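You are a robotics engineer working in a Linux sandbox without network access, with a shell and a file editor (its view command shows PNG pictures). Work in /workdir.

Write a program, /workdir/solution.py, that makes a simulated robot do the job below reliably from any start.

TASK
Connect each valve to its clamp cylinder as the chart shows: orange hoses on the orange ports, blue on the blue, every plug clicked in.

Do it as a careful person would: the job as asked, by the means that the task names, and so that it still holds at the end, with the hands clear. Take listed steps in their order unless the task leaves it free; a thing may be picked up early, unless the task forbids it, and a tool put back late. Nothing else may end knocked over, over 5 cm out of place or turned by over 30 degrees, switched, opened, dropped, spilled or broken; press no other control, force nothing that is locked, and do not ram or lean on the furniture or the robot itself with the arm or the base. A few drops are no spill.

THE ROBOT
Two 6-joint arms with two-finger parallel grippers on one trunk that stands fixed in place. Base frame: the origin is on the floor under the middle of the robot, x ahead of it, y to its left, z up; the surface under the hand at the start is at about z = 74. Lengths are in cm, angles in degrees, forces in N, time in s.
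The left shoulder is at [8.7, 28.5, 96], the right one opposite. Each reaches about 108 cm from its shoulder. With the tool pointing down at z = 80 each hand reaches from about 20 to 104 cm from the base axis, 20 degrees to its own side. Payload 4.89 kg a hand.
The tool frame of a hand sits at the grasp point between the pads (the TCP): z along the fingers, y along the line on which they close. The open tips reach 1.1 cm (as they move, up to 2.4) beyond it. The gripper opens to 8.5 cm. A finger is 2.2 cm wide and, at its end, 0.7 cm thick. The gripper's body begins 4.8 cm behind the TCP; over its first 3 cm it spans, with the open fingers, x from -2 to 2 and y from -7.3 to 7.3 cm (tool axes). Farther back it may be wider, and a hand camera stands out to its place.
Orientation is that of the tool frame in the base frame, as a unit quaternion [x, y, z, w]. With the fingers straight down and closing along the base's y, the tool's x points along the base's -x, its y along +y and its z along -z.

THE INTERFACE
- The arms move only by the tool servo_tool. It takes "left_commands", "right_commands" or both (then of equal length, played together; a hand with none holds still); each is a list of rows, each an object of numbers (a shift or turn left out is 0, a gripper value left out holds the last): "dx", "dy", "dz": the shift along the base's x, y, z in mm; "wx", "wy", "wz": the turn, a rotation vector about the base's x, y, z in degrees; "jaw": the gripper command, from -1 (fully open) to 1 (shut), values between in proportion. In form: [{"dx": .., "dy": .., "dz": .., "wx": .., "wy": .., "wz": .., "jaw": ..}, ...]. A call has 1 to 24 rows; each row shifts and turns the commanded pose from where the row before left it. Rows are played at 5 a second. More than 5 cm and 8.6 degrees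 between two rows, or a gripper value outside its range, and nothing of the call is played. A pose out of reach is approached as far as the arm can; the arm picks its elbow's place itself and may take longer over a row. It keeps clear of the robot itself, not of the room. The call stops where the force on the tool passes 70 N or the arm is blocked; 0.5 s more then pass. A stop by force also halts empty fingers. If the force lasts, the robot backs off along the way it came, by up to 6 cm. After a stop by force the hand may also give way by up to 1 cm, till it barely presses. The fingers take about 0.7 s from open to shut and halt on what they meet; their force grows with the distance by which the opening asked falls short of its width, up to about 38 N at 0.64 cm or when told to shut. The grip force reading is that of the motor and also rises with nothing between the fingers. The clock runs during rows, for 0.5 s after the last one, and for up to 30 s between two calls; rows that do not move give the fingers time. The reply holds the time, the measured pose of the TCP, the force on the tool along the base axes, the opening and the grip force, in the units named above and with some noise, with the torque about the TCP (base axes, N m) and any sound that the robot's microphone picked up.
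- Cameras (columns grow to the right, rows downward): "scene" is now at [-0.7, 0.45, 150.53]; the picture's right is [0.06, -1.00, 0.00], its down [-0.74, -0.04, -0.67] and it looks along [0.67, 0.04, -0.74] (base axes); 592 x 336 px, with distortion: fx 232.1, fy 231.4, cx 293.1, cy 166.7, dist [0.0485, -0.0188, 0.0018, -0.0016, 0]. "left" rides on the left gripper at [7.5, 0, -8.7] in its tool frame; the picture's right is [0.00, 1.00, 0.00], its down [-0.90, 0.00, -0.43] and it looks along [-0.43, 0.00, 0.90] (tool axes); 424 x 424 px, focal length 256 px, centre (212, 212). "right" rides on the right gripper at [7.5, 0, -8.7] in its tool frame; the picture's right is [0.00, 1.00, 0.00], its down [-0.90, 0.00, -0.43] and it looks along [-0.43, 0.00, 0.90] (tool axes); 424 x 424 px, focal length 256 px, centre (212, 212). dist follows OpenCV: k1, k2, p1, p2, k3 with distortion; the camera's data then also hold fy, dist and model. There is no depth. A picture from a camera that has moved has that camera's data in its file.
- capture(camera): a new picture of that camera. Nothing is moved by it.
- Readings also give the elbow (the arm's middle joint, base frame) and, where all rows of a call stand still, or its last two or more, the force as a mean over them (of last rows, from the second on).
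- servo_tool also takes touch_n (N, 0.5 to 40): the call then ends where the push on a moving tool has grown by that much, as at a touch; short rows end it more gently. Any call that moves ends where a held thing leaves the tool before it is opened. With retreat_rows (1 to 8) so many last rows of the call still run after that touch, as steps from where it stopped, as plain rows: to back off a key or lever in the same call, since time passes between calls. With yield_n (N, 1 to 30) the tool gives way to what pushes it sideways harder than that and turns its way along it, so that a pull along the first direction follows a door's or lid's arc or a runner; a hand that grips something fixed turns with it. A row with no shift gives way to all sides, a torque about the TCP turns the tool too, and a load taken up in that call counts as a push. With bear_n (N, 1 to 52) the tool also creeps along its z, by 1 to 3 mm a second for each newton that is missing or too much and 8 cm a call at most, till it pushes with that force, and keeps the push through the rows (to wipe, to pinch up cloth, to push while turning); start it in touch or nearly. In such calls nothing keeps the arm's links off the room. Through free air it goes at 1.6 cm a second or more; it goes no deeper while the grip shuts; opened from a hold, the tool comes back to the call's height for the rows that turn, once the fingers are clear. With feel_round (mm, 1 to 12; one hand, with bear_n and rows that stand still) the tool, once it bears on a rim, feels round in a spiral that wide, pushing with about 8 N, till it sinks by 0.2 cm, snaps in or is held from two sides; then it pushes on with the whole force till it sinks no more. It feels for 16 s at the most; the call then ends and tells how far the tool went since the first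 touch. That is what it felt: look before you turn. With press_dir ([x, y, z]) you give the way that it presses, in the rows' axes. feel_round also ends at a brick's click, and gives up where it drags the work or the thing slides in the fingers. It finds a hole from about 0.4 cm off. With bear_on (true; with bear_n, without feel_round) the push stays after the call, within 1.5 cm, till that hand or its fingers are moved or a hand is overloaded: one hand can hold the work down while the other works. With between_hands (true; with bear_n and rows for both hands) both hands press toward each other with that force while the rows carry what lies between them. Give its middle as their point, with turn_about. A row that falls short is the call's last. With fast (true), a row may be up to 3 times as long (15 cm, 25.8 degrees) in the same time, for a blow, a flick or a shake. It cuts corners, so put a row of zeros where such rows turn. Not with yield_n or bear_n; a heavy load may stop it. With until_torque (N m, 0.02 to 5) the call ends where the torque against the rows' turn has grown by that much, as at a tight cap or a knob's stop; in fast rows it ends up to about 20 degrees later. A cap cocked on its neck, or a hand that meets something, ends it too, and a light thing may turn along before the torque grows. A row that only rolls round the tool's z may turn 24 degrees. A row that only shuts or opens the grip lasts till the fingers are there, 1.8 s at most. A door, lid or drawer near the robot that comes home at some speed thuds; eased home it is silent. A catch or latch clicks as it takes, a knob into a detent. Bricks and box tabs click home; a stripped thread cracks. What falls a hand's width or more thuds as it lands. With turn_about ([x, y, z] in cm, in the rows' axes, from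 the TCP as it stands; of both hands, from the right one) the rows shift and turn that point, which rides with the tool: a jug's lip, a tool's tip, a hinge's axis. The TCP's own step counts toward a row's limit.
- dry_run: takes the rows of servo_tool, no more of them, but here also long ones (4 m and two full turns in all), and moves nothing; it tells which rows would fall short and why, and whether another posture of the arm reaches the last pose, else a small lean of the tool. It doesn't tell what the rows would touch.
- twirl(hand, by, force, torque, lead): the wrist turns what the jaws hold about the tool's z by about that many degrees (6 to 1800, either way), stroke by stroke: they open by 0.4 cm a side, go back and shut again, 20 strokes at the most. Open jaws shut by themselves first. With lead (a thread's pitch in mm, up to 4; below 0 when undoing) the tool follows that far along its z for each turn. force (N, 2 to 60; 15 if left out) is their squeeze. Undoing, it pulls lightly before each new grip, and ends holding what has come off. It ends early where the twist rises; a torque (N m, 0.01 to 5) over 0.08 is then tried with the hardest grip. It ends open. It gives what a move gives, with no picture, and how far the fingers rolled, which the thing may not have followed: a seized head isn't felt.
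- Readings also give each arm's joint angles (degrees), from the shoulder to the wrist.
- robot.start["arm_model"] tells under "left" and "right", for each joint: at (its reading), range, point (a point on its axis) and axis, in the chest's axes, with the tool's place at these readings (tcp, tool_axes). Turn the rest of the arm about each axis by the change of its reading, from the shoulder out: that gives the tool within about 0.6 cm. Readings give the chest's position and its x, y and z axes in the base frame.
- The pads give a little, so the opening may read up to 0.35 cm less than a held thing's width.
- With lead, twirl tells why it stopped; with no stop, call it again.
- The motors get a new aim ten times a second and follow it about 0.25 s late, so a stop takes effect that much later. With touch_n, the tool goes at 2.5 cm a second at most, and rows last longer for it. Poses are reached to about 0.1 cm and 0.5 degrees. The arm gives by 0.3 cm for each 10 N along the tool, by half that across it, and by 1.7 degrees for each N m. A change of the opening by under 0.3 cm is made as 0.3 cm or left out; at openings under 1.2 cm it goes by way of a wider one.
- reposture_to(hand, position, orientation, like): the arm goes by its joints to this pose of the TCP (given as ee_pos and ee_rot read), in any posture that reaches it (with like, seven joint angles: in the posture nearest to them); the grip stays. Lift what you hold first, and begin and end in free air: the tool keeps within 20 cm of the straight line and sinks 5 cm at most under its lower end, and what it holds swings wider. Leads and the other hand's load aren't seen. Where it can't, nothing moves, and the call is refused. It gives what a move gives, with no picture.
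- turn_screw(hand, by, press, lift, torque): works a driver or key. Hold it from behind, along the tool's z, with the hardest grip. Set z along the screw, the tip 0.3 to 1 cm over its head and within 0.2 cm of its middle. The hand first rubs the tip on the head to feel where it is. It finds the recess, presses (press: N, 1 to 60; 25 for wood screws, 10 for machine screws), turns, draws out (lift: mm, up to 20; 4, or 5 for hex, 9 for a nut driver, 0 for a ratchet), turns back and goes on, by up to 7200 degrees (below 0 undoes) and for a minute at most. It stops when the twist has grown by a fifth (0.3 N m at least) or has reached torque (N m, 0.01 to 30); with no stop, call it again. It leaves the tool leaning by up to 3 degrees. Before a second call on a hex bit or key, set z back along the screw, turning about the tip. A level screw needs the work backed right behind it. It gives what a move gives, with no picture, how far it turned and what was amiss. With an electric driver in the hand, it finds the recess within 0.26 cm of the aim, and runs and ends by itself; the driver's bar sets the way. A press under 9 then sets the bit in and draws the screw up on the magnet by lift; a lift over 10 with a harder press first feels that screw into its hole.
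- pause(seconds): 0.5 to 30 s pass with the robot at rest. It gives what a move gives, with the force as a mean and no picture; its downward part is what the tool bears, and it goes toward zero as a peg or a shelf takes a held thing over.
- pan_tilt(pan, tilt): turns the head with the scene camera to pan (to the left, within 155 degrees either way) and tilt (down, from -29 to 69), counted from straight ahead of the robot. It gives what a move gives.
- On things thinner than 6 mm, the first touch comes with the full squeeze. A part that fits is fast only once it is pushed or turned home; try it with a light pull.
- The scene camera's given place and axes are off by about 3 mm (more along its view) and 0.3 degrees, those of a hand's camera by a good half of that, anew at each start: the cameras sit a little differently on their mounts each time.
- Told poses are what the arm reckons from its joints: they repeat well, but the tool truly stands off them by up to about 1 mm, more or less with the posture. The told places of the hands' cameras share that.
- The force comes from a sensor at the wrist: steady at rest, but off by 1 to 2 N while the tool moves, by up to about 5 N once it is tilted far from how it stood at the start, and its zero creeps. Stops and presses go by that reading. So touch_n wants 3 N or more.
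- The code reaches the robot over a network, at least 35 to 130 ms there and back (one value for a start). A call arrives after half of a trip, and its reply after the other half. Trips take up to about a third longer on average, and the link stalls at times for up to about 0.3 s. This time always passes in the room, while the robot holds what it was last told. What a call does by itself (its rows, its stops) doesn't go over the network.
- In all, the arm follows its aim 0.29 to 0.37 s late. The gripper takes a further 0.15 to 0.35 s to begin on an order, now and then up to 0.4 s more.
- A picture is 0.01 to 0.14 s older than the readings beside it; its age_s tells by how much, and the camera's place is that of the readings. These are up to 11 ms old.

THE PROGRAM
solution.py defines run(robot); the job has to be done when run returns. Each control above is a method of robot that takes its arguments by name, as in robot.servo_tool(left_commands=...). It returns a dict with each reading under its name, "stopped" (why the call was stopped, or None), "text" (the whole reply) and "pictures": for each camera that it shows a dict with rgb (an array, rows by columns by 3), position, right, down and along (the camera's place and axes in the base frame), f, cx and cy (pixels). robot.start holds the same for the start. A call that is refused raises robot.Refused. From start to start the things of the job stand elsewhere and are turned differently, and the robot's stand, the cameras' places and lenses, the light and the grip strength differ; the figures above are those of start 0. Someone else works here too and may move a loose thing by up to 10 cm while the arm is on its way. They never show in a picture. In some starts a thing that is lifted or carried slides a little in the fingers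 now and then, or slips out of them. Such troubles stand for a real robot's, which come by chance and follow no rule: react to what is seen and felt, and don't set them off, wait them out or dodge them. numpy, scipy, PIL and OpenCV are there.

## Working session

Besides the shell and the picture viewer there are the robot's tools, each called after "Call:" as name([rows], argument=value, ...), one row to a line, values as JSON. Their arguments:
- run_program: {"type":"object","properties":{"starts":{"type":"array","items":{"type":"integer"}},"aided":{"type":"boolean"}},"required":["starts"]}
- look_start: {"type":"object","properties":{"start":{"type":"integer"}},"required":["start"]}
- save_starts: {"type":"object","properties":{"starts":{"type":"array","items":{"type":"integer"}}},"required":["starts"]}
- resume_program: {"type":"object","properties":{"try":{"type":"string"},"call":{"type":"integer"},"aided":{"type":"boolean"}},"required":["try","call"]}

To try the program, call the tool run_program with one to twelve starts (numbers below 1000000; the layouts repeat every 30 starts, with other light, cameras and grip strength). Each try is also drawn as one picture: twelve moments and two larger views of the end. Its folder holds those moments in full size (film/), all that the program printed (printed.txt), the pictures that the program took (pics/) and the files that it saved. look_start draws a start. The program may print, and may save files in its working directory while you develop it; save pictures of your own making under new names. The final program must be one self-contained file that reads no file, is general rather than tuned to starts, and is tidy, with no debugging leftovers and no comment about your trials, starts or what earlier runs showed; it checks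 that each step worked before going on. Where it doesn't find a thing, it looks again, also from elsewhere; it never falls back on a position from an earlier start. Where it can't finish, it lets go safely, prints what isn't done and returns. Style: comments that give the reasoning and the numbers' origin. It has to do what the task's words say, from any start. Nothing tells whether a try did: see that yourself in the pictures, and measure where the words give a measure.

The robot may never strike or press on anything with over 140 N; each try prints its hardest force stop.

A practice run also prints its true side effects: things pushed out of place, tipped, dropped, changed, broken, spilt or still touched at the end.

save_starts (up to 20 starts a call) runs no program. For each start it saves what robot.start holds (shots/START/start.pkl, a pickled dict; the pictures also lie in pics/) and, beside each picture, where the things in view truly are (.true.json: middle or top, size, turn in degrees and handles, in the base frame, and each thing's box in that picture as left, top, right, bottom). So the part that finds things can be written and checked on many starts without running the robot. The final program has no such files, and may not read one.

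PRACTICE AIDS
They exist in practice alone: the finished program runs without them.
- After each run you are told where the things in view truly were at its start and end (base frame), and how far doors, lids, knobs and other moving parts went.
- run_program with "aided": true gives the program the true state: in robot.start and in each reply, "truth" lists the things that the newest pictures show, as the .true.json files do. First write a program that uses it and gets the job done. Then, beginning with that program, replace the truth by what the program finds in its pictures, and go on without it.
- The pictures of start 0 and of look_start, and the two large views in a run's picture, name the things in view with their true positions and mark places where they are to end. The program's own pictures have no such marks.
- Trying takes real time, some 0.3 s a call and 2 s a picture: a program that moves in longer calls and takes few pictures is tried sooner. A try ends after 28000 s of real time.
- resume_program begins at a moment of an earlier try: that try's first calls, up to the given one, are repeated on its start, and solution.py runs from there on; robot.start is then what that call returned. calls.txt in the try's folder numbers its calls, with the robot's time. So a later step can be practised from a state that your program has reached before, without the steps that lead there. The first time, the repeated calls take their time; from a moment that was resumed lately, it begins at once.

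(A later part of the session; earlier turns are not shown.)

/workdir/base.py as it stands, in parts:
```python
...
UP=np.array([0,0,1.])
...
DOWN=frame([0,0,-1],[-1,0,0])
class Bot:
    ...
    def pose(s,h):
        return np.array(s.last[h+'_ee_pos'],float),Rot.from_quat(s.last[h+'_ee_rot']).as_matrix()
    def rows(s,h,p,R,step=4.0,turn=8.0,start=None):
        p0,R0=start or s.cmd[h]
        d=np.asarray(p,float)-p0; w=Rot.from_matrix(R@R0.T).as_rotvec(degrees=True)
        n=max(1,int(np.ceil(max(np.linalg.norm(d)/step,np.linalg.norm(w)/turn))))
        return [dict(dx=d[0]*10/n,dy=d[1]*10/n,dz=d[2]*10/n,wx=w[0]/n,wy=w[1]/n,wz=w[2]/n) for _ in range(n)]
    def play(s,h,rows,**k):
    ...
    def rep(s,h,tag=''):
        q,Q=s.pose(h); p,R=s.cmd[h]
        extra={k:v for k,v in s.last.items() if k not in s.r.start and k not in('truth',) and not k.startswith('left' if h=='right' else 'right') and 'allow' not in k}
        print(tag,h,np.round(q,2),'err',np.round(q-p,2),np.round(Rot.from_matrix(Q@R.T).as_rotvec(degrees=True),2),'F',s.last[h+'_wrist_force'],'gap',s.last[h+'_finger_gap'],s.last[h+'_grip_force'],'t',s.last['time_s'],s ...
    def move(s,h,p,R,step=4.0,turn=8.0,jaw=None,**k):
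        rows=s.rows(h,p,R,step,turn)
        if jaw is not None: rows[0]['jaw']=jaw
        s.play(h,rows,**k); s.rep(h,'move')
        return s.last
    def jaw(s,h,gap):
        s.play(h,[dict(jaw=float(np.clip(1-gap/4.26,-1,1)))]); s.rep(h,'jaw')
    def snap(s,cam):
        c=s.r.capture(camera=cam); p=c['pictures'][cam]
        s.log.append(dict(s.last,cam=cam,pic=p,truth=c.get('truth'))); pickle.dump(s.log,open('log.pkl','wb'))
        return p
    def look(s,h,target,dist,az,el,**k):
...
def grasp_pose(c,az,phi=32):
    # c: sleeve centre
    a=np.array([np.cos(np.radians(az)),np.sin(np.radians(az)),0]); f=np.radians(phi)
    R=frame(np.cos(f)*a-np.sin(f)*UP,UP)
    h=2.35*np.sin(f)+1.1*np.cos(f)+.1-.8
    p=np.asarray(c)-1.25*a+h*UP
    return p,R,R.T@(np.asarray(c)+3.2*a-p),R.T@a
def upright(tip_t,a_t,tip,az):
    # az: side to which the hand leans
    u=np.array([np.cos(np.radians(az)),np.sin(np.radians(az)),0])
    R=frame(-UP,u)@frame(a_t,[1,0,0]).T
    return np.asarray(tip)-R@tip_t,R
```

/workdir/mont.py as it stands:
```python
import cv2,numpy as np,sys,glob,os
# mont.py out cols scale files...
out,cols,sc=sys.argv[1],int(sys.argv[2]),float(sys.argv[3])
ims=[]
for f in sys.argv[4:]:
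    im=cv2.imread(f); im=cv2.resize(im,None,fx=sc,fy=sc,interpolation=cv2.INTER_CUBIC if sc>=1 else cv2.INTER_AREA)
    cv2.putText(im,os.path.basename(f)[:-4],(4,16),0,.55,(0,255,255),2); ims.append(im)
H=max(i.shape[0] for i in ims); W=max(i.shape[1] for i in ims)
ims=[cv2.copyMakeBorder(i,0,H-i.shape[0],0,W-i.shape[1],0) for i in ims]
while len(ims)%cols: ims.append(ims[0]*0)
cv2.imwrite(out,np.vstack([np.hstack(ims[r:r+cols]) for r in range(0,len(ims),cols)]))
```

View /workdir/v/a.png

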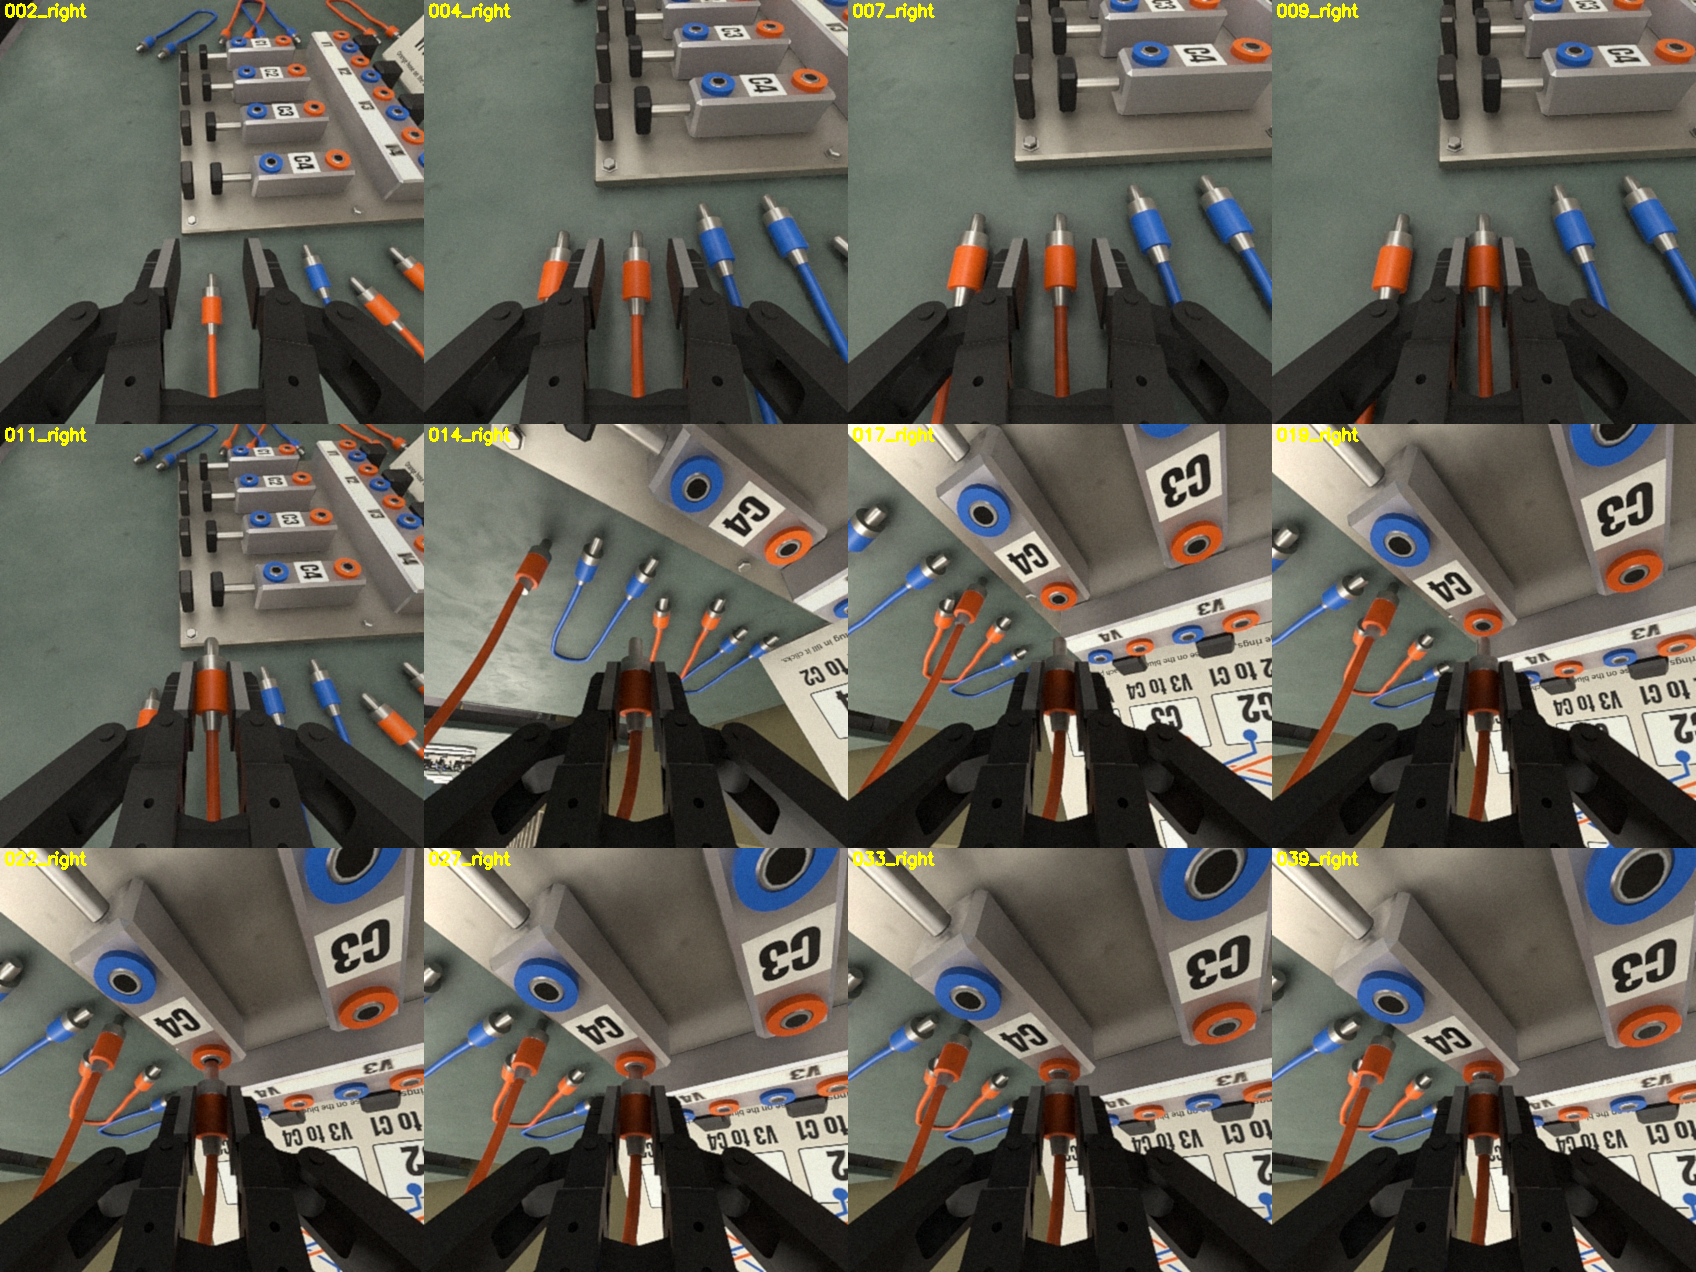

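View /workdir/v/b.png

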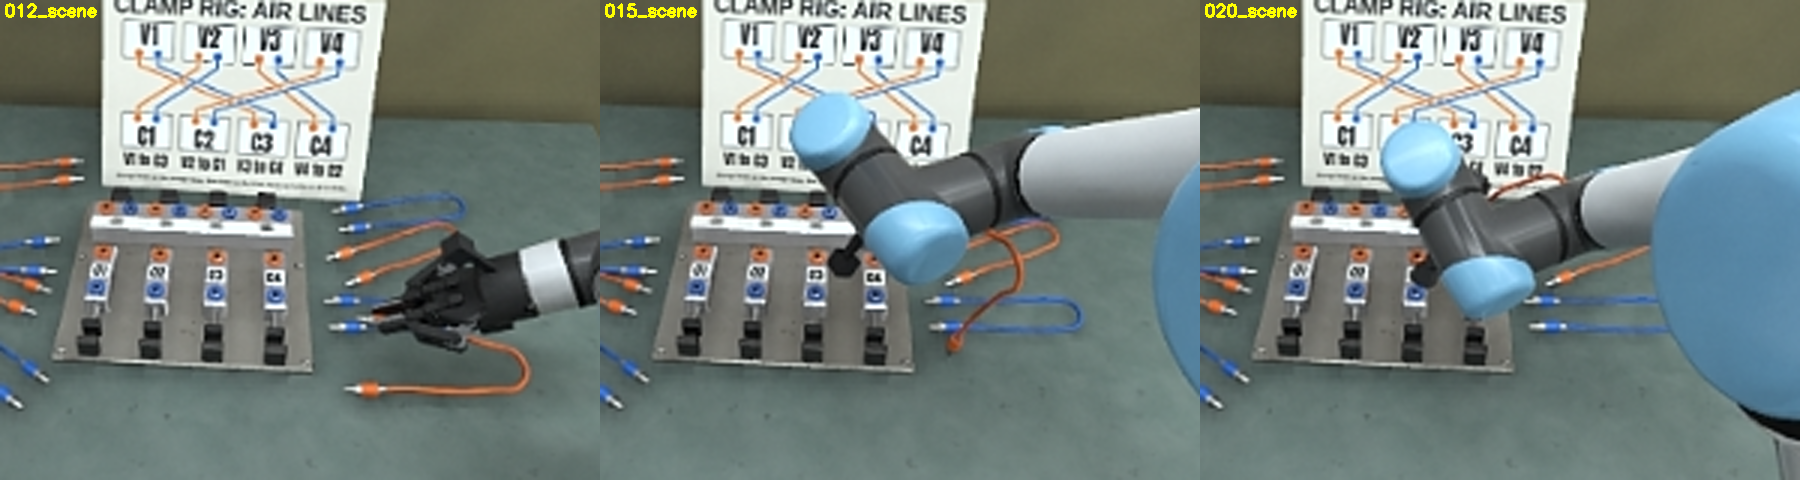

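```bash
cd /workdir; cat > e3.py <<'E'
def run(robot):
    b=Bot(robot); h='right'
    q,Q=b.pose(h)
    for i in range(14):
        b.move(h,q-[0,0,.15*i+.15],Q)
        if b.last[h+'_wrist_force'][2]>34 or 'click' in b.last['text']: break
    print(b.last['text'])
    b.snap(h)
    q,Q=b.pose(h)
    b.move(h,q,Q)
    b.move(h,q+[0,0,.5],Q)
    b.move(h,q+[0,0,.8],Q)
    b.move(h,q+[0,0,1.1],Q)
    b.move(h,q+[0,0,.2],Q)
    b.jaw(h,2.8)
    b.snap(h)
    b.move(h,q+Q@[2,0,-6],Q)
    b.snap(h)
    b.move(h,q+Q@[4,0,-16],Q)
    b.snap(h)
    b.move(h,[50,-20,108],DOWN,jaw=-1)
    b.snap(h);b.snap('scene')
    b.look(h,[64,-12,82],28,180,50)
    b.r.pause(seconds=10)
    b.snap(h)
E
cat base.py e3.py > solution.py
```

```text
(no output)
```

Call:
resume_program(try="runs/005_start0", call=37, aided=true)

```text
start 0: the program ran to its end; ended at 61 s after 28 calls; force stops 0; side effects: none; picture: runs/006_start0/film.png
truly, at the start (base frame, cm): orange air hose middle [49.6, -29.5, 74.4]; orange hose plug middle [48.0, -18.4, 74.8], turned -4.0 degrees; orange hose plug middle [52.6, -18.7, 74.8], turned -4.0 degrees; blue air hose middle [52.2, 34.0, 74.4]; blue hose plug middle [44.2, 26.2, 74.8], turned 146.0 degrees; blue hose plug middle [48.0, 23.6, 74.8], turned 146.0 degrees; orange air hose middle [64.0, 37.4, 74.6]; orange hose plug middle [58.2, 27.7, 74.8], turned 160.0 degrees; orange hose plug middle [62.2, 26.4, 74.8], turned 159.0 degrees; blue air hose middle [60.8, -27.7, 74.4]; blue hose plug middle [57.6, -17.0, 74.8], turned 5.0 degrees; blue hose plug middle [62.1, -16.6, 74.8], turned 5.0 degrees; orange air hose middle [74.0, -28.1, 74.4]; orange hose plug middle [66.4, -19.7, 74.8], turned 30.0 degrees; orange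 hose plug middle [71.1, -17.2, 74.8], turned 27.0 degrees; blue air hose middle [66.7, 37.9, 74.5]
truly, at the end (base frame, cm): orange air hose middle [64.1, -12.2, 89.0]; orange hose plug middle [63.8, -13.7, 76.5], turned 62.0 degrees; orange hose plug middle [65.8, -7.0, 80.1], turned 59.0 degrees; blue air hose middle [52.2, 34.0, 74.4]; blue hose plug middle [44.2, 26.2, 74.8], turned 146.0 degrees; blue hose plug middle [48.0, 23.6, 74.8], turned 146.0 degrees; orange air hose middle [64.0, 37.4, 74.6]; orange hose plug middle [58.2, 27.7, 74.8], turned 160.0 degrees; orange hose plug middle [62.2, 26.4, 74.8], turned 159.0 degrees; blue air hose middle [60.8, -27.7, 74.4]; blue hose plug middle [57.6, -17.0, 74.8], turned 4.0 degrees; blue hose plug middle [62.1, -16.6, 74.8], turned 5.0 degrees; orange air hose middle [74.0, -28.1, 74.4]; orange hose plug middle [66.4, -19.7, 74.8], turned 30.0 degrees; orange hose plug middle [71.1, -17.2, 74.8], turned 27.0 degrees; blue air hose middle [66.7, 37.9, 74.5]
5, 0.0, 100.1, 157.9, 118.5, 55.7] {}
time_s: 37.4
left_ee_pos: [61.42, 39.32, 109.43]
left_ee_rot: [0.0, 1.0, 0.0, 0.0]
left_wrist_force: [-0.2, -0.3, -0.3]
left_torque: [0.05, -0.04, 0.02]
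left_finger_gap: 8.52
left_grip_force: 0.2
left_joint angles: [-11.2, 6.8, 0.0, 90.0, 96.8, 90.0, -11.2]
left_elbow: [11.11, 42.3, 138.19]
right_ee_pos: [64.54, -6.26, 81.93]
right_ee_rot: [0.252, 0.924, -0.074, 0.279]
right_wrist_force: [-6.8, -7.9, 37.0]
right_torque: [-0.16, -0.24, 0.01]
right_finger_gap: 1.6
right_grip_force: 37.6
right_joint angles: [29.8, 39.5, 0.0, 100.1, 157.9, 118.5, 55.7]
right_elbow: [29.09, -27.89, 128.8]
right joints allow a turn about the tool's z of: [120.0, -230.0]
chest position: [-0.09, -0.02, 95.99]
chest axes: [[1.0, 0.0, 0.0009], [0.0, 1.0, 0.0001], [-0.0009, -0.0001, 1.0]]
head pan, tilt: [3.3, 47.7]
move right [64.54 -6.25 81.93] err [0.   0.01 0.  ] [-0.08  0.13 -0.04] F [-3.6, -4.7, 18.5] gap 1.6 37.6 t 38.4 [29.9, 39.5, 0.0, 100.1, 157.8, 118.6, 55.6] {}
move right [64.55 -6.25 81.93] err [ 0.01  0.01 -0.5 ] [-0.05  0.24 -0.05] F [-1.6, -2.9, 8.4] gap 1.6 37.7 t 39.3 [29.8, 39.4, 0.0, 100.0, 157.5, 118.5, 55.7] {}
move right [64.57 -6.26 81.94] err [ 0.03  0.   -0.79] [-0.01  0.49  0.07] F [-0.5, -2.2, 2.0] gap 1.6 37.5 t 40.2 [29.8, 39.4, 0.0, 100.0, 157.3, 118.3, 55.6] {}
move right [64.59 -6.27 81.96] err [ 0.05 -0.01 -1.07] [0.08 0.84 0.07] F [-0.7, -0.5, -6.3] gap 1.6 38.5 t 41.1 [29.7, 39.3, 0.0, 99.9, 156.9, 118.0, 55.5] {}
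move right [64.57 -6.26 81.95] err [ 0.03  0.   -0.18] [-0.06  0.62 -0.08] F [-5.8, -3.6, 10.9] gap 1.6 38.1 t 42.0 [29.8, 39.4, 0.0, 99.9, 157.1, 118.3, 55.7] {}
jaw right [64.57 -6.26 81.95] err [ 0.03  0.   -0.18] [-0.06  0.62 -0.08] F [-0.9, -1.5, 1.4] gap 2.76 0.1 t 43.8 [29.8, 39.4, 0.0, 99.9, 157.1, 118.3, 55.7] {'right_mean force': [-1.3, -1.54, 1.14]}
move right [60.26 -3.81 84.97] err [ 0.02 -0.06 -0.86] [-0.13  0.44  0.42] F [-0.5, -1.9, 1.3] gap 2.76 0.0 t 44.9 [33.8, 34.5, 0.0, 102.3, 152.8, 119.4, 59.6] {}
move right [54.05 -0.13 92.19] err [ 0.03 -0.   -0.87] [-0.02  0.42  0.46] F [-1.0, -1.4, 1.0] gap 2.76 0.1 t 46.3 [40.2, 25.8, 0.0, 101.9, 140.2, 121.0, 66.8] {}
move right [ 50.   -19.97 107.17] err [ 0.    0.03 -0.83] [0.46 0.69 0.46] F [-0.1, 0.0, -0.5] gap 8.52 0.1 t 48.5 [10.5, -1.4, 0.0, 101.7, 99.7, 89.5, 10.0] {}
move right [ 55.52 -11.98  96.07] err [ 0.07  0.02 -0.85] [-0.14  1.03  0.21] F [-0.4, -0.7, 0.3] gap 8.52 0.1 t 50.1 [19.8, 11.1, 0.0, 110.1, 134.0, 94.7, 19.0] {}
```

```bash
cd /workdir; R=runs/006_start0; head -9 $R/printed.txt; P=$R/pics; python3 mont.py v/a.png 4 1 $(ls $P/*right.png | tail -n 7) $(ls $P/*scene.png | tail -n 1);
```

```text
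move right [64.56 -6.28 82.35] err [0.02 0.02 0.09] [-0.03 -0.25 -0.12] F [-4.5, -4.6, 20.7] gap 1.6 37.6 t 29.9 [29.7, 38.9, 0.0, 100.1, 157.1, 117.9, 55.5] {}
move right [64.56 -6.28 81.96] err [ 0.02  0.02 -0.15] [0. 0. 0.] F [-2.8, -4.4, 15.1] gap 1.6 38.5 t 30.8 [29.6, 39.2, 0.0, 100.1, 157.4, 117.8, 55.4] {'heard': 'snap'}
move right [64.56 -6.28 81.96] err [0.02 0.02 0.  ] [0. 0. 0.] F [-3.5, -4.5, 18.1] gap 1.6 37.8 t 31.7 [29.6, 39.3, 0.0, 100.1, 157.4, 117.8, 55.4] {}
move right [64.55 -6.28 81.96] err [0.01 0.02 0.15] [-0.13 -0.08 -0.02] F [-3.8, -4.8, 20.3] gap 1.6 37.8 t 32.6 [29.6, 39.3, 0.0, 100.1, 157.4, 117.9, 55.4] {}
move right [64.55 -6.27 81.95] err [0.01 0.03 0.29] [-0.17 -0.21 -0.04] F [-4.5, -5.4, 24.6] gap 1.6 37.7 t 33.5 [29.7, 39.3, 0.0, 100.1, 157.5, 118.0, 55.5] {}
move right [64.55 -6.27 81.95] err [0.01 0.03 0.44] [-0.07 -0.24 -0.01] F [-5.2, -5.6, 26.5] gap 1.6 38.0 t 34.5 [29.7, 39.3, 0.0, 100.1, 157.6, 118.0, 55.5] {}
move right [64.54 -6.27 81.94] err [0.   0.03 0.58] [-0.17 -0.33 -0.14] F [-5.8, -6.9, 30.9] gap 1.6 38.0 t 35.4 [29.7, 39.4, 0.0, 100.1, 157.7, 118.2, 55.6] {}
move right [64.54 -6.26 81.94] err [0.   0.04 0.73] [-0.21 -0.47 -0.16] F [-5.9, -6.9, 33.2] gap 1.6 38.2 t 36.3 [29.8, 39.4, 0.0, 100.1, 157.8, 118.3, 55.6] {}
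move right [64.54 -6.26 81.93] err [0.   0.04 0.87] [-0.37 -0.65 -0.18] F [-6.8, -7.9, 37.0] gap 1.6 37.6 t 37.4 [29.8, 39.5, 0.0, 100.1, 157.9, 118.5, 55.7] {}
```

View /workdir/v/a.png

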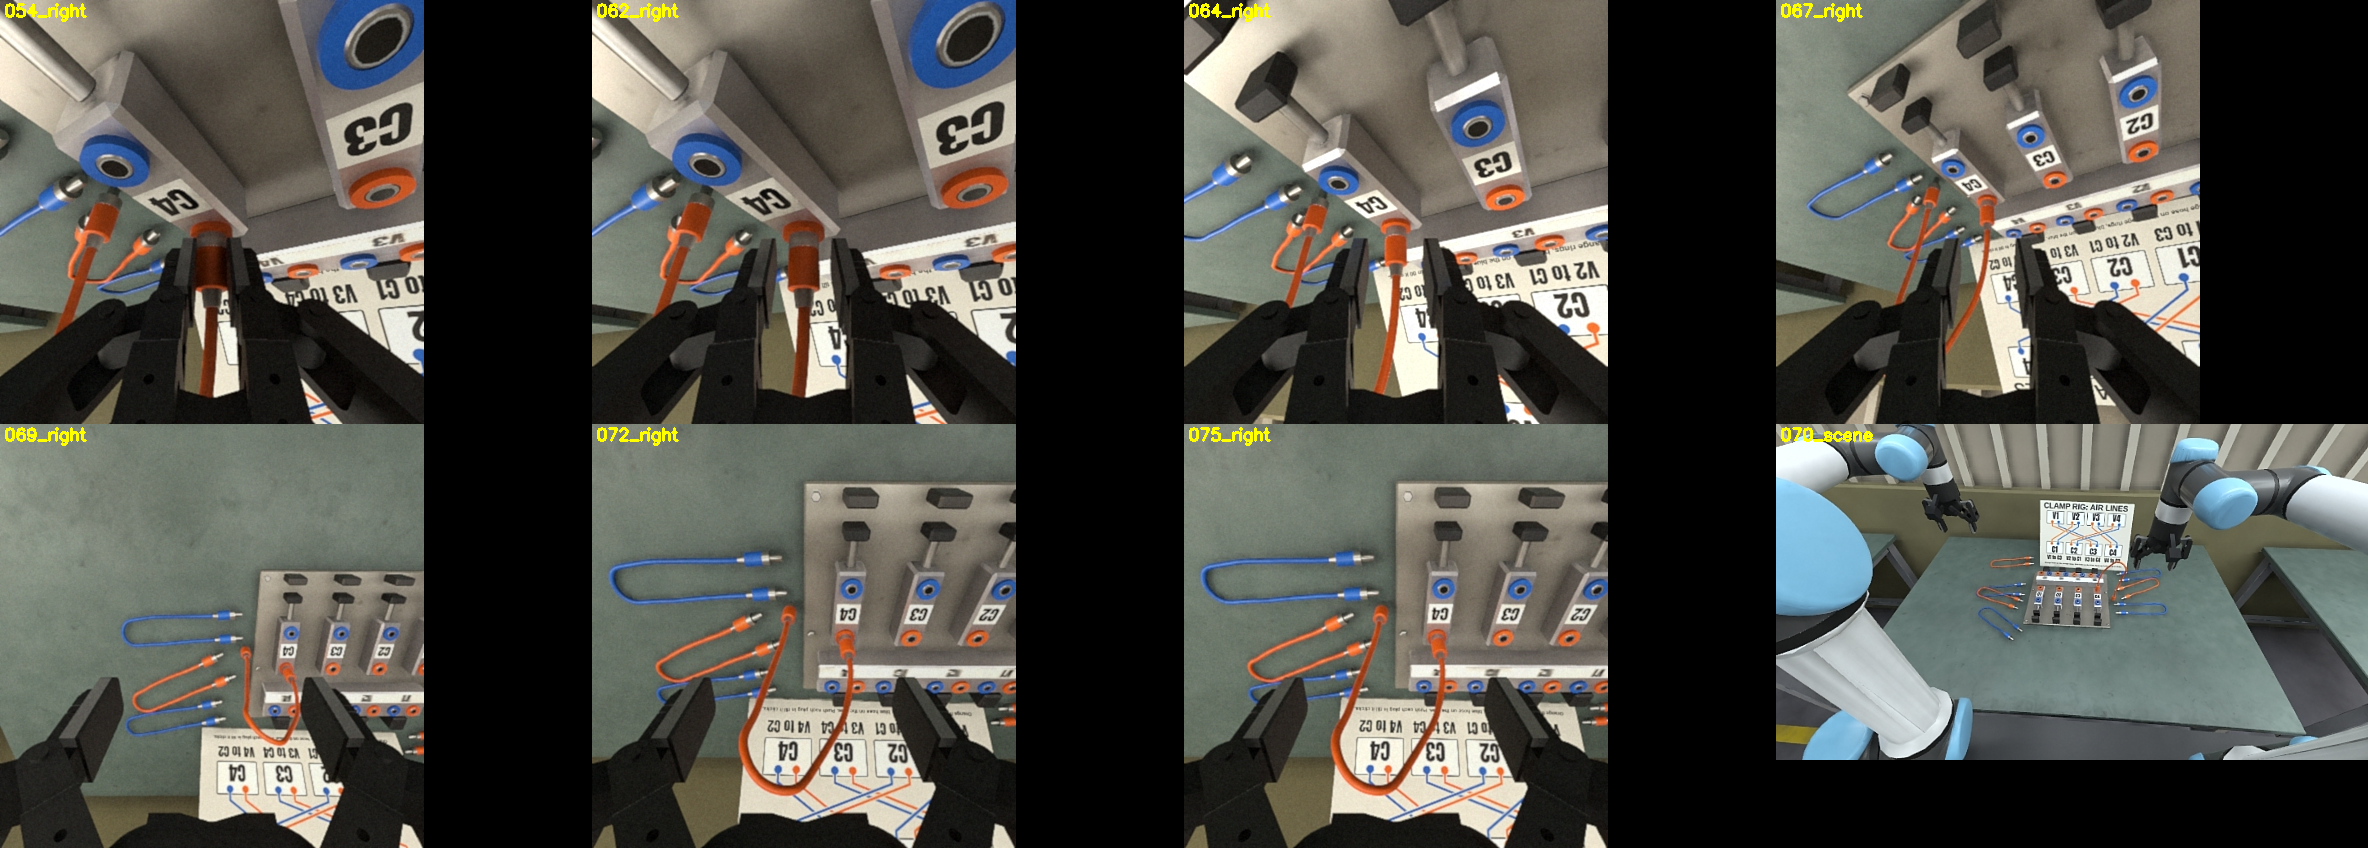

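```bash
cd /workdir; python3 - <<'E'
from geo import *
L=pickle.load(open('runs/006_start0/log.pkl','rb'))
for t in L[-1]['truth']:
    if 'orange' in t['name'] and t['centre'][2]>76: print(t)
E
tail -3 runs/006_start0/calls.txt
cat >> base.py <<'E'
def hold(phi=32):
    p,R,tip_t,a_t=grasp_pose([0,0,0],0,phi); return tip_t,a_t
def push(b,h,q,Q):
    # q: pose with the tip at the port's mouth
    b.move(h,q+[0,0,.3],Q)
    b.play(h,[{}]*10,bear_n=30,press_dir=[0,0,-1],feel_round=4); b.rep(h,'feel')
    print('   sank',(q-b.pose(h)[0]).round(2))
E
cat > e4.py <<'E'
def run(robot):
    b=Bot(robot); h='right'
    tip_t,a_t=hold()
    q,Q=upright(tip_t,a_t,[63.8,-13.7,74.1],240)
    b.move(h,q+Q@[4,0,-12],Q,jaw=.1)
    b.snap(h)
    b.move(h,q+Q@[1,0,-4],Q)
    b.snap(h)
    b.move(h,q,Q,step=1)
    b.snap(h)
    b.jaw(h,0)
    b.snap(h)
    b.move(h,q+[0,-2,12],Q)
    b.snap(h)
    q,Q=upright(tip_t,a_t,[74,-12,86],270)
    b.move(h,q,Q); b.snap('scene')
    q,Q=upright(tip_t,a_t,[74.85,3.04,79],270)
    b.move(h,q+[0,0,5],Q); b.snap('scene');b.snap(h)
    push(b,h,q,Q)
    b.snap(h)
    b.jaw(h,2.8); q,Q=b.pose(h)
    b.move(h,q+Q@[4,0,-16],Q)
    b.snap(h)
    b.look(h,[70,0,86],34,180,50)
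    b.snap('scene')
    b.look(h,[70,0,86],34,180,85)
E
cat base.py e4.py > solution.py
```

```text
{'name': 'orange air hose', 'centre': [64.1, -12.2, 89.0], 'corners': [[65.8, -7.0, 82.4], [62.2, -16.0, 93.6], [62.2, -16.0, 93.6], [65.9, -7.2, 85.3]], 'top_z': 96.4}
{'name': 'orange hose plug', 'centre': [63.8, -13.7, 76.5], 'size': [1.6, 1.6, 5.0], 'yaw': 62.0, 'tilt': 6, 'foot_top_z': [73.9, 79.1]}
{'name': 'orange hose plug', 'centre': [65.8, -7.0, 80.1], 'size': [1.6, 1.6, 5.0], 'yaw': 59.0, 'tilt': 0, 'foot_top_z': [77.6, 82.6]}
63 50.2 s capture
64 60.8 s pause
65 60.8 s capture
```

Call:
resume_program(try="runs/006_start0", call=63, aided=true)

```text
start 0: the program ran to its end; ended at 89 s after 26 calls; force stops 1, the hardest at 70 N; side effects: none; picture: runs/007_start0/film.png
truly, at the start (base frame, cm): orange air hose middle [49.6, -29.5, 74.4]; orange hose plug middle [48.0, -18.4, 74.8], turned -4.0 degrees; orange hose plug middle [52.6, -18.7, 74.8], turned -4.0 degrees; blue air hose middle [52.2, 34.0, 74.4]; blue hose plug middle [44.2, 26.2, 74.8], turned 146.0 degrees; blue hose plug middle [48.0, 23.6, 74.8], turned 146.0 degrees; orange air hose middle [64.0, 37.4, 74.6]; orange hose plug middle [58.2, 27.7, 74.8], turned 160.0 degrees; orange hose plug middle [62.2, 26.4, 74.8], turned 159.0 degrees; blue air hose middle [60.8, -27.7, 74.4]; blue hose plug middle [57.6, -17.0, 74.8], turned 5.0 degrees; blue hose plug middle [62.1, -16.6, 74.8], turned 5.0 degrees; orange air hose middle [74.0, -28.1, 74.4]; orange hose plug middle [66.4, -19.7, 74.8], turned 30.0 degrees; orange hose plug middle [71.1, -17.2, 74.8], turned 27.0 degrees; blue air hose middle [66.7, 37.9, 74.5]
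truly, at the end (base frame, cm): orange air hose middle [64.2, -11.9, 88.9]; orange hose plug middle [64.4, -12.6, 76.5], turned 63.0 degrees; orange hose plug middle [65.8, -7.0, 80.1], turned 59.0 degrees; blue air hose middle [52.2, 34.0, 74.4]; blue hose plug middle [44.2, 26.2, 74.8], turned 146.0 degrees; blue hose plug middle [48.0, 23.6, 74.8], turned 146.0 degrees; orange air hose middle [64.0, 37.4, 74.6]; orange hose plug middle [58.2, 27.7, 74.8], turned 160.0 degrees; orange hose plug middle [62.2, 26.4, 74.8], turned 159.0 degrees; blue air hose middle [60.8, -27.7, 74.4]; blue hose plug middle [57.6, -17.0, 74.8], turned 4.0 degrees; blue hose plug middle [62.1, -16.6, 74.8], turned 5.0 degrees; orange air hose middle [74.0, -28.1, 74.4]; orange hose plug middle [66.4, -19.7, 74.8], turned 30.0 degrees; orange hose plug middle [71.1, -17.2, 74.8], turned 27.0 degrees; blue air hose middle [66.7, 37.9, 74.5]
.6, 34.8, 0.0, 118.7, 172.5, 63.1, -53.0] {'right_mean force': [-0.75, -0.44, 0.47]}
STOP stopped in row 3 (right hand): the held thing left the tool; the commanded pose is now the measured one
move right [ 63.02 -16.18  85.45] err [0. 0. 0.] [0. 0. 0.] F [-0.4, 0.3, 0.5] gap 0.0 30.5 t 58.6 [1.3, 25.4, 0.0, 118.5, 162.2, 62.7, -54.4] {'stopped in row 3 (right hand)': 'the held thing left the tool; the commanded pose is now the measured one'}
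move right [ 73.99 -13.43  90.48] err [-0.01  0.05  0.03] [ 0.2 -0.   0. ] F [0.3, 0.8, -0.6] gap 0.0 30.8 t 60.2 [1.9, 35.4, 0.0, 85.0, 121.7, 57.9, -87.7] {}
move right [74.79  1.6  88.42] err [-0.06  0.04 -0.03] [ 0.1  -0.06 -0.1 ] F [0.0, 0.5, -0.5] gap 0.0 31.0 t 61.8 [13.8, 44.6, 0.0, 74.1, 127.3, 59.0, -73.6] {}
move right [74.82  1.59 83.79] err [-0.03  0.03  0.04] [ 0.18 -0.13 -0.12] F [-0.2, 0.3, -0.3] gap 0.0 31.1 t 63.0 [13.8, 48.0, 0.0, 75.7, 132.4, 58.9, -73.6] {}
feel right [74.62  0.22 81.17] err [0. 0. 0.] [0. 0. 0.] F [4.9, 4.8, 6.6] gap 0.0 30.9 t 80.1 [12.1, 49.5, 0.0, 78.1, 135.1, 56.1, -75.9] {'right_mean force': [-0.15, -0.13, 8.79], 'the right tool went since the first touch': [-0.2, -1.34, -0.26]}
   sank [0.23 1.34 2.28]
jaw right [74.58  0.22 81.17] err [-0.04  0.    0.  ] [-0.1   0.05  0.1 ] F [-1.6, 0.1, 0.0] gap 2.79 0.1 t 81.9 [12.1, 49.4, 0.0, 78.2, 135.2, 56.0, -75.9] {'right_mean force': [-0.73, 0.37, 0.51]}
STOP stopped in row 3 (right hand): the force on the tool passed its limit at 70 N (the readings are from after the stop); the commanded pose is now the measured one
move right [74.25 -0.84 81.7 ] err [0. 0. 0.] [0. 0. 0.] F [0.2, 2.5, -1.5] gap 2.79 0.1 t 83.0 [11.1, 48.3, 0.0, 79.0, 133.3, 55.3, -77.7] {'stops so far': '1, the hardest at 70 N', 'stopped in row 3 (right hand)': 'the force on the tool passed its limit at 70 N (the readings are from after the stop); the commanded pose is now the measured one'}
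move right [5.7500e+01 8.0000e-02 1.0543e+02] err [-0.09  0.08 -0.09] [-0.23 -0.23 -0.03] F [-0.5, 0.0, 0.6] gap 2.79 0.2 t 86.7 [30.4, 17.4, 0.0, 87.2, 117.5, 97.6, 29.6] {'stops so far': '1, the hardest at 70 N'}
move right [7.0000e+01 4.0000e-02 1.0861e+02] err [-1.03  0.04 -0.49] [ 0.25 -2.92  0.07] F [0.5, 0.1, -0.5] gap 2.79 0.1 t 88.7 [21.2, 59.6, 0.0, 4.7, 48.0, 83.6, 20.2] {'right hand out of reach, approached as far as the arm can': 'row 5 (row 5: joint 3 at its end (1 is at the shoulder); short by 1.1 cm and 3.0 degrees)', 'stops so far': '1, the hardest at 70 N'}
```

```bash
cd /workdir; R=runs/007_start0; head -5 $R/printed.txt; P=$R/pics; python3 mont.py v/a.png 4 1 $(ls $P/*right.png | tail -n 10|head -8)
```

```text
move right [ 58.14 -23.41  86.67] err [-0.05  0.01  0.06] [ 0.45 -0.38  0.26] F [-1.0, 0.2, 0.6] gap 3.83 0.0 t 52.5 [-7.8, 16.3, 0.0, 128.6, 158.4, 60.1, -64.4] {}
move right [ 61.52 -17.56  81.43] err [-0.06 -0.01  0.02] [ 0.28 -0.31  0.19] F [-0.4, -0.3, 0.4] gap 3.83 0.0 t 53.9 [-0.3, 28.9, 0.0, 122.3, 168.6, 62.2, -56.2] {}
move right [ 63.03 -15.    78.61] err [-0.03 -0.02  0.06] [ 0.4  -0.24  0.12] F [-0.7, -0.2, 0.5] gap 3.83 0.0 t 55.7 [2.6, 34.8, 0.0, 118.7, 172.5, 63.1, -53.0] {}
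jaw right [ 63.02 -15.    78.61] err [-0.04 -0.02  0.06] [ 0.4  -0.24  0.12] F [-0.5, -0.8, 0.5] gap 0.0 28.1 t 57.3 [2.6, 34.8, 0.0, 118.7, 172.5, 63.1, -53.0] {'right_mean force': [-0.75, -0.44, 0.47]}
STOP stopped in row 3 (right hand): the held thing left the tool; the commanded pose is now the measured one
```

View /workdir/v/a.png

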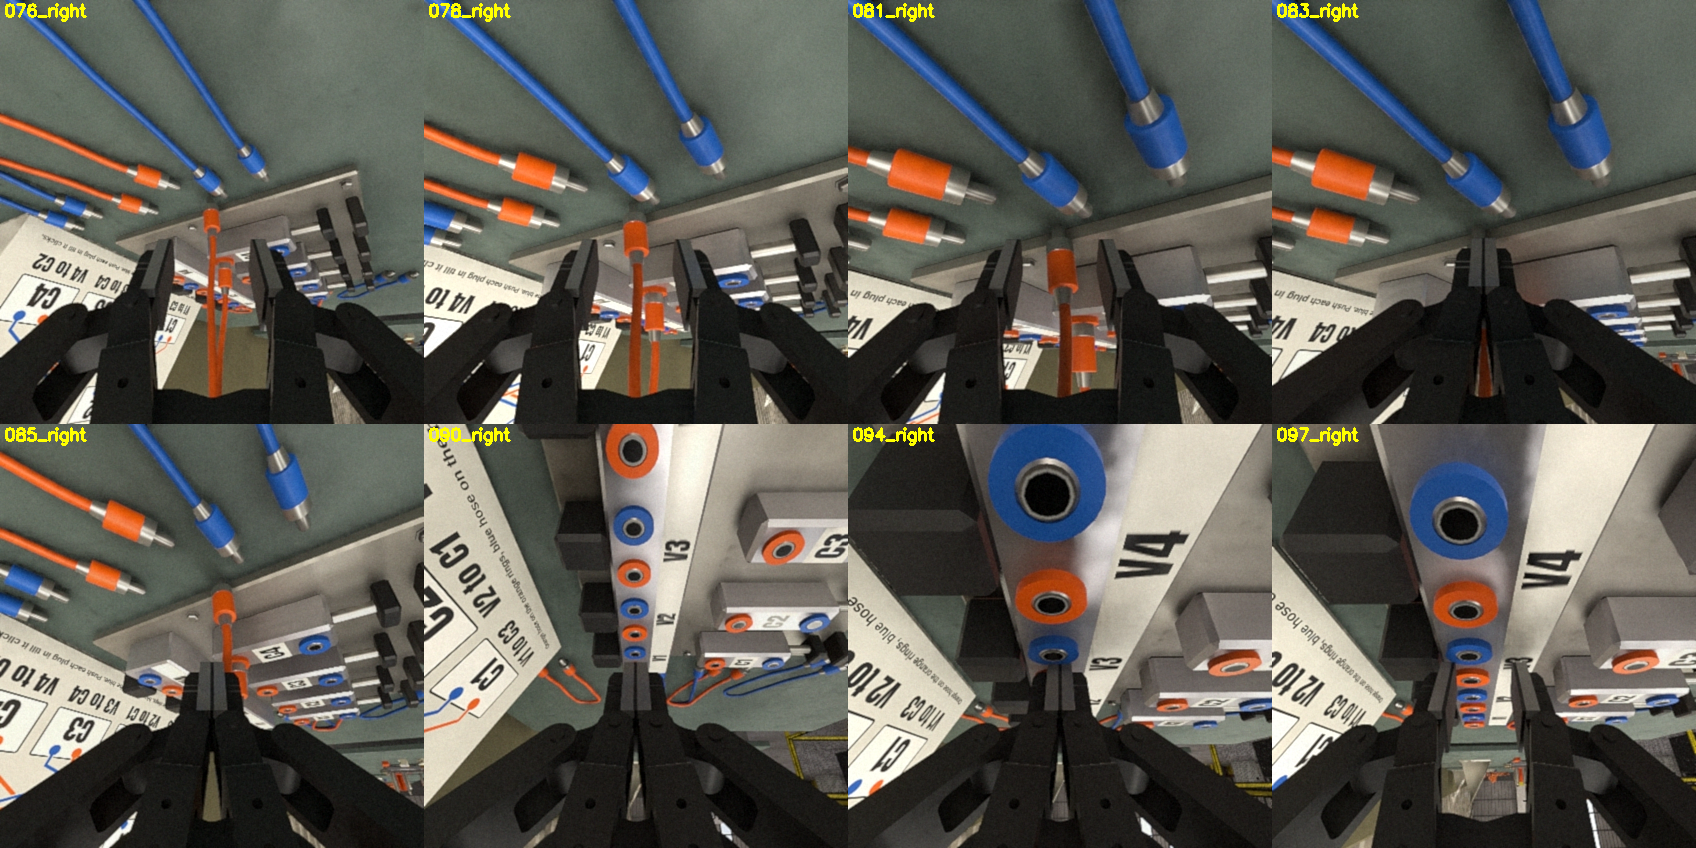

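```bash
cd /workdir; python3 mont.py v/a.png 2 2 runs/004_start0/pics/019_right.png runs/007_start0/pics/090_right.png; python3 - <<'E'
import cv2
im=cv2.imread('v/a.png')
for x in range(0,im.shape[1],848):
  for k in range(0,424,20):
    cv2.line(im,(x+2*k,0),(x+2*k,8),(0,255,0)); cv2.line(im,(x,2*k),(x+8,2*k),(0,255,0))
cv2.imwrite('v/a.png',im)
E
cat > e5.py <<'E'
def run(robot):
    b=Bot(robot); h='right'
    tip_t,a_t=hold()
    P=np.array([65.78,-7.08,79.0])
    az=150; u=np.array([np.cos(np.radians(az)),np.sin(np.radians(az)),0]); v=np.cross(UP,u)
    def trial(du,dv,tu,tv):
        q,Q=upright(tip_t,a_t,P+du*u+dv*v,az)
        T=Rot.from_rotvec(tu*v+tv*u,degrees=True).as_matrix(); Q=T@Q; tip=P+du*u+dv*v; q=tip-Q@tip_t
        b.play(h,b.rows(h,q+[0,0,.5],Q))
        b.play(h,[dict(dz=-2)]*10,touch_n=12)
        p,R=b.pose(h)
        print('TRIAL',du,dv,tu,tv,'tip',((p+R@tip_t-P)@np.array([u,v,UP]).T).round(2),'F',b.last['right_wrist_force'],b.last.get('heard'),b.last['time_s'])
        b.cmd[h]=(p,R)
        b.play(h,b.rows(h,p+[0,0,1.8],R,step=1))
    for a in [(0,0,0,0),(.15,0,0,0),(-.15,0,0,0),(0,.15,0,0),(0,-.15,0,0),(.25,0,0,0),(-.25,0,0,0),(0,.25,0,0),(0,-.25,0,0),(0,.4,0,0),(0,-.4,0,0),(0,0,0,6),(0,0,0,12),(0,0,6,0),(0,0,-6,0),(0,0,-12,0),(.4,0,0,0),(-.4,0,0,0),(.7,0,0,0),(0,0,0,0)]:
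        trial(*a)
    b.snap(h)
    q,Q=upright(tip_t,a_t,P+.3*u+.25*v,az)
    push(b,h,q,Q)
    b.snap(h)
E
cat base.py e5.py > solution.py; head -20 runs/005_start0/calls.txt
```

```text
1 3.5 s servo_tool
2 3.6 s capture
3 4.9 s servo_tool
4 5.0 s capture
5 6.7 s servo_tool
6 6.7 s capture
7 8.3 s servo_tool
8 8.3 s capture
9 9.7 s servo_tool
10 9.7 s capture
11 9.8 s capture
12 12.9 s servo_tool
13 13.0 s capture
14 13.0 s capture
15 14.6 s servo_tool
16 14.6 s capture
17 15.5 s servo_tool
18 15.6 s capture
19 15.7 s capture
20 16.6 s servo_tool
```

Call:
resume_program(try="runs/005_start0", call=17)

```text
start 0: the program ran to its end; ended at 114 s after 64 calls; force stops 0; side effects: orange hose b is still touched; picture: runs/008_start0/film.png
truly, at the start (base frame, cm): orange air hose middle [49.6, -29.5, 74.4]; orange hose plug middle [48.0, -18.4, 74.8], turned -4.0 degrees; orange hose plug middle [52.6, -18.7, 74.8], turned -4.0 degrees; blue air hose middle [52.2, 34.0, 74.4]; blue hose plug middle [44.2, 26.2, 74.8], turned 146.0 degrees; blue hose plug middle [48.0, 23.6, 74.8], turned 146.0 degrees; orange air hose middle [64.0, 37.4, 74.6]; orange hose plug middle [58.2, 27.7, 74.8], turned 160.0 degrees; orange hose plug middle [62.2, 26.4, 74.8], turned 159.0 degrees; blue air hose middle [60.8, -27.7, 74.4]; blue hose plug middle [57.6, -17.0, 74.8], turned 5.0 degrees; blue hose plug middle [62.1, -16.6, 74.8], turned 5.0 degrees; orange air hose middle [74.0, -28.1, 74.4]; orange hose plug middle [66.4, -19.7, 74.8], turned 30.0 degrees; orange hose plug middle [71.1, -17.2, 74.8], turned 27.0 degrees; blue air hose middle [66.7, 37.9, 74.5]
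truly, at the end (base frame, cm): orange air hose middle [64.2, -12.1, 89.0]; orange hose plug middle [64.1, -13.3, 76.5], turned 63.0 degrees; orange hose plug middle [65.8, -7.0, 80.1], turned 60.0 degrees; blue air hose middle [52.2, 34.0, 74.4]; blue hose plug middle [44.2, 26.2, 74.8], turned 146.0 degrees; blue hose plug middle [48.0, 23.6, 74.8], turned 146.0 degrees; orange air hose middle [64.0, 37.4, 74.6]; orange hose plug middle [58.2, 27.7, 74.8], turned 160.0 degrees; orange hose plug middle [62.2, 26.4, 74.8], turned 159.0 degrees; blue air hose middle [60.8, -27.7, 74.4]; blue hose plug middle [57.6, -17.0, 74.8], turned 4.0 degrees; blue hose plug middle [62.1, -16.6, 74.8], turned 5.0 degrees; orange air hose middle [74.0, -28.1, 74.4]; orange hose plug middle [66.4, -19.7, 74.8], turned 30.0 degrees; orange hose plug middle [71.1, -17.2, 74.8], turned 27.0 degrees; blue air hose middle [66.7, 37.9, 74.5]
 [-0.08 -0.02 -0.8 ] F [-0.3, -2.0, 2.5] None 68.1
STOP stopped in row 10 (right hand): the force on the tool changed by as much as was asked; the commanded pose now lies on the row's line, as far along as the tool got
TRIAL 0 0 0 12 tip [-0.07  0.01 -0.46] F [2.6, -2.0, 1.8] None 72.5
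STOP stopped in row 7 (right hand): the force on the tool changed by as much as was asked; the commanded pose now lies on the row's line, as far along as the tool got
TRIAL 0 0 6 0 tip [ 0.1   0.04 -0.04] F [-1.0, -1.3, 1.6] None 76.8
STOP stopped in row 10 (right hand): the force on the tool changed by as much as was asked; the commanded pose now lies on the row's line, as far along as the tool got
TRIAL 0 0 -6 0 tip [-0.03 -0.05 -0.83] F [-0.9, -0.1, -4.7] None 81.6
STOP stopped in row 10 (right hand): the force on the tool changed by as much as was asked; the commanded pose now lies on the row's line, as far along as the tool got
TRIAL 0 0 -12 0 tip [ 0.01 -0.04 -0.45] F [-0.4, -0.8, 1.6] None 86.3
STOP stopped in row 8 (right hand): the force on the tool changed by as much as was asked; the commanded pose now lies on the row's line, as far along as the tool got
TRIAL 0.4 0 0 0 tip [ 0.44  0.09 -0.07] F [-0.8, -1.6, 2.7] None 90.7
STOP stopped in row 7 (right hand): the force on the tool changed by as much as was asked; the commanded pose now lies on the row's line, as far along as the tool got
TRIAL -0.4 0 0 0 tip [-0.42 -0.03 -0.07] F [-0.7, -1.3, 2.0] None 94.8
STOP stopped in row 8 (right hand): the force on the tool changed by as much as was asked; the commanded pose now lies on the row's line, as far along as the tool got
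TRIAL 0.7 0 0 0 tip [ 0.71 -0.01 -0.06] F [-0.9, -1.1, 2.0] None 98.9
TRIAL 0 0 0 0 tip [-0.05 -0.05 -0.92] F [-0.3, -2.1, 12.3] None 103.6
move right [64.17 -6.43 83.4 ] err [ 0.05 -0.02 -0.35] [0.01 0.53 0.18] F [0.5, -0.6, 5.1] gap 1.6 37.4 t 105.7 [29.3, 37.1, 0.0, 100.3, 154.6, 116.8, 55.0] {}
STOP stopped in row 10 (right hand): it sank and bears again, or is held from two sides; the commanded pose is now the measured one
feel right [64.54 -6.27 81.92] err [0. 0. 0.] [0. 0. 0.] F [-0.6, -1.2, 4.1] gap 1.6 37.3 t 114.2 [29.8, 39.4, 0.0, 99.9, 157.2, 118.5, 55.3] {'right_mean force': [-0.77, -1.03, 10.13], 'the right tool went since the first touch': [0.4, 0.18, -1.46], 'heard': 'snap', 'stopped in row 10 (right hand)': 'it sank and bears again, or is held from two sides; the commanded pose is now the measured one'}
   sank [-0.42 -0.14  1.53]
```

```bash
cd /workdir; grep -v STOP runs/008*/printed.txt | cut -c1-400; grep STOP runs/008*/printed.txt | head -2
```

```text
TRIAL 0 0 0 0 tip [-0.09 -0.08 -0.9 ] F [0.0, 0.6, 11.0] None 19.2
TRIAL 0.15 0 0 0 tip [ 0.22  0.07 -0.04] F [-0.9, -1.0, 2.4] None 22.7
TRIAL -0.15 0 0 0 tip [-0.09 -0.07 -0.94] F [-0.1, 1.0, 1.3] None 27.7
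TRIAL 0 0.15 0 0 tip [-0.03  0.22 -0.09] F [-1.1, -1.0, 2.2] None 31.8
TRIAL 0 -0.15 0 0 tip [-0.07 -0.06 -0.92] F [-0.4, -1.6, 1.4] None 36.9
TRIAL 0.25 0 0 0 tip [ 0.3  -0.04 -0.08] F [-0.5, -1.5, 1.9] None 41.0
TRIAL -0.25 0 0 0 tip [-0.06 -0.07 -0.94] F [-2.4, 0.4, 1.8] None 45.8
TRIAL 0 0.25 0 0 tip [-0.18  0.27 -0.08] F [-1.0, -1.3, 1.9] None 50.0
TRIAL 0 -0.25 0 0 tip [-0.08 -0.06 -0.94] F [-1.9, -4.1, 1.5] None 55.0
TRIAL 0 0.4 0 0 tip [ 0.1   0.21 -0.07] F [-0.5, -2.2, 2.4] None 59.1
TRIAL 0 -0.4 0 0 tip [-0.01 -0.38 -0.08] F [-1.4, -1.5, 2.2] None 63.2
TRIAL 0 0 0 6 tip [-0.08 -0.02 -0.8 ] F [-0.3, -2.0, 2.5] None 68.1
TRIAL 0 0 0 12 tip [-0.07  0.01 -0.46] F [2.6, -2.0, 1.8] None 72.5
TRIAL 0 0 6 0 tip [ 0.1   0.04 -0.04] F [-1.0, -1.3, 1.6] None 76.8
TRIAL 0 0 -6 0 tip [-0.03 -0.05 -0.83] F [-0.9, -0.1, -4.7] None 81.6
TRIAL 0 0 -12 0 tip [ 0.01 -0.04 -0.45] F [-0.4, -0.8, 1.6] None 86.3
TRIAL 0.4 0 0 0 tip [ 0.44  0.09 -0.07] F [-0.8, -1.6, 2.7] None 90.7
TRIAL -0.4 0 0 0 tip [-0.42 -0.03 -0.07] F [-0.7, -1.3, 2.0] None 94.8
TRIAL 0.7 0 0 0 tip [ 0.71 -0.01 -0.06] F [-0.9, -1.1, 2.0] None 98.9
TRIAL 0 0 0 0 tip [-0.05 -0.05 -0.92] F [-0.3, -2.1, 12.3] None 103.6
move right [64.17 -6.43 83.4 ] err [ 0.05 -0.02 -0.35] [0.01 0.53 0.18] F [0.5, -0.6, 5.1] gap 1.6 37.4 t 105.7 [29.3, 37.1, 0.0, 100.3, 154.6, 116.8, 55.0] {}
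feel right [64.54 -6.27 81.92] err [0. 0. 0.] [0. 0. 0.] F [-0.6, -1.2, 4.1] gap 1.6 37.3 t 114.2 [29.8, 39.4, 0.0, 99.9, 157.2, 118.5, 55.3] {'right_mean force': [-0.77, -1.03, 10.13], 'the right tool went since the first touch': [0.4, 0.18, -1.46], 'heard': 'snap', 'stopped in row 10 (right hand)': 'it sank and bears again, or is held from two sides; the commanded pose is now the measured one'}
   sank [-0.42 -0.14  1.53]
STOP stopped in row 5 (right hand): the force on the tool changed by as much as was asked; the commanded pose now lies on the row's line, as far along as the tool got
STOP stopped in row 10 (right hand): the force on the tool changed by as much as was asked; the commanded pose now lies on the row's line, as far along as the tool got
```

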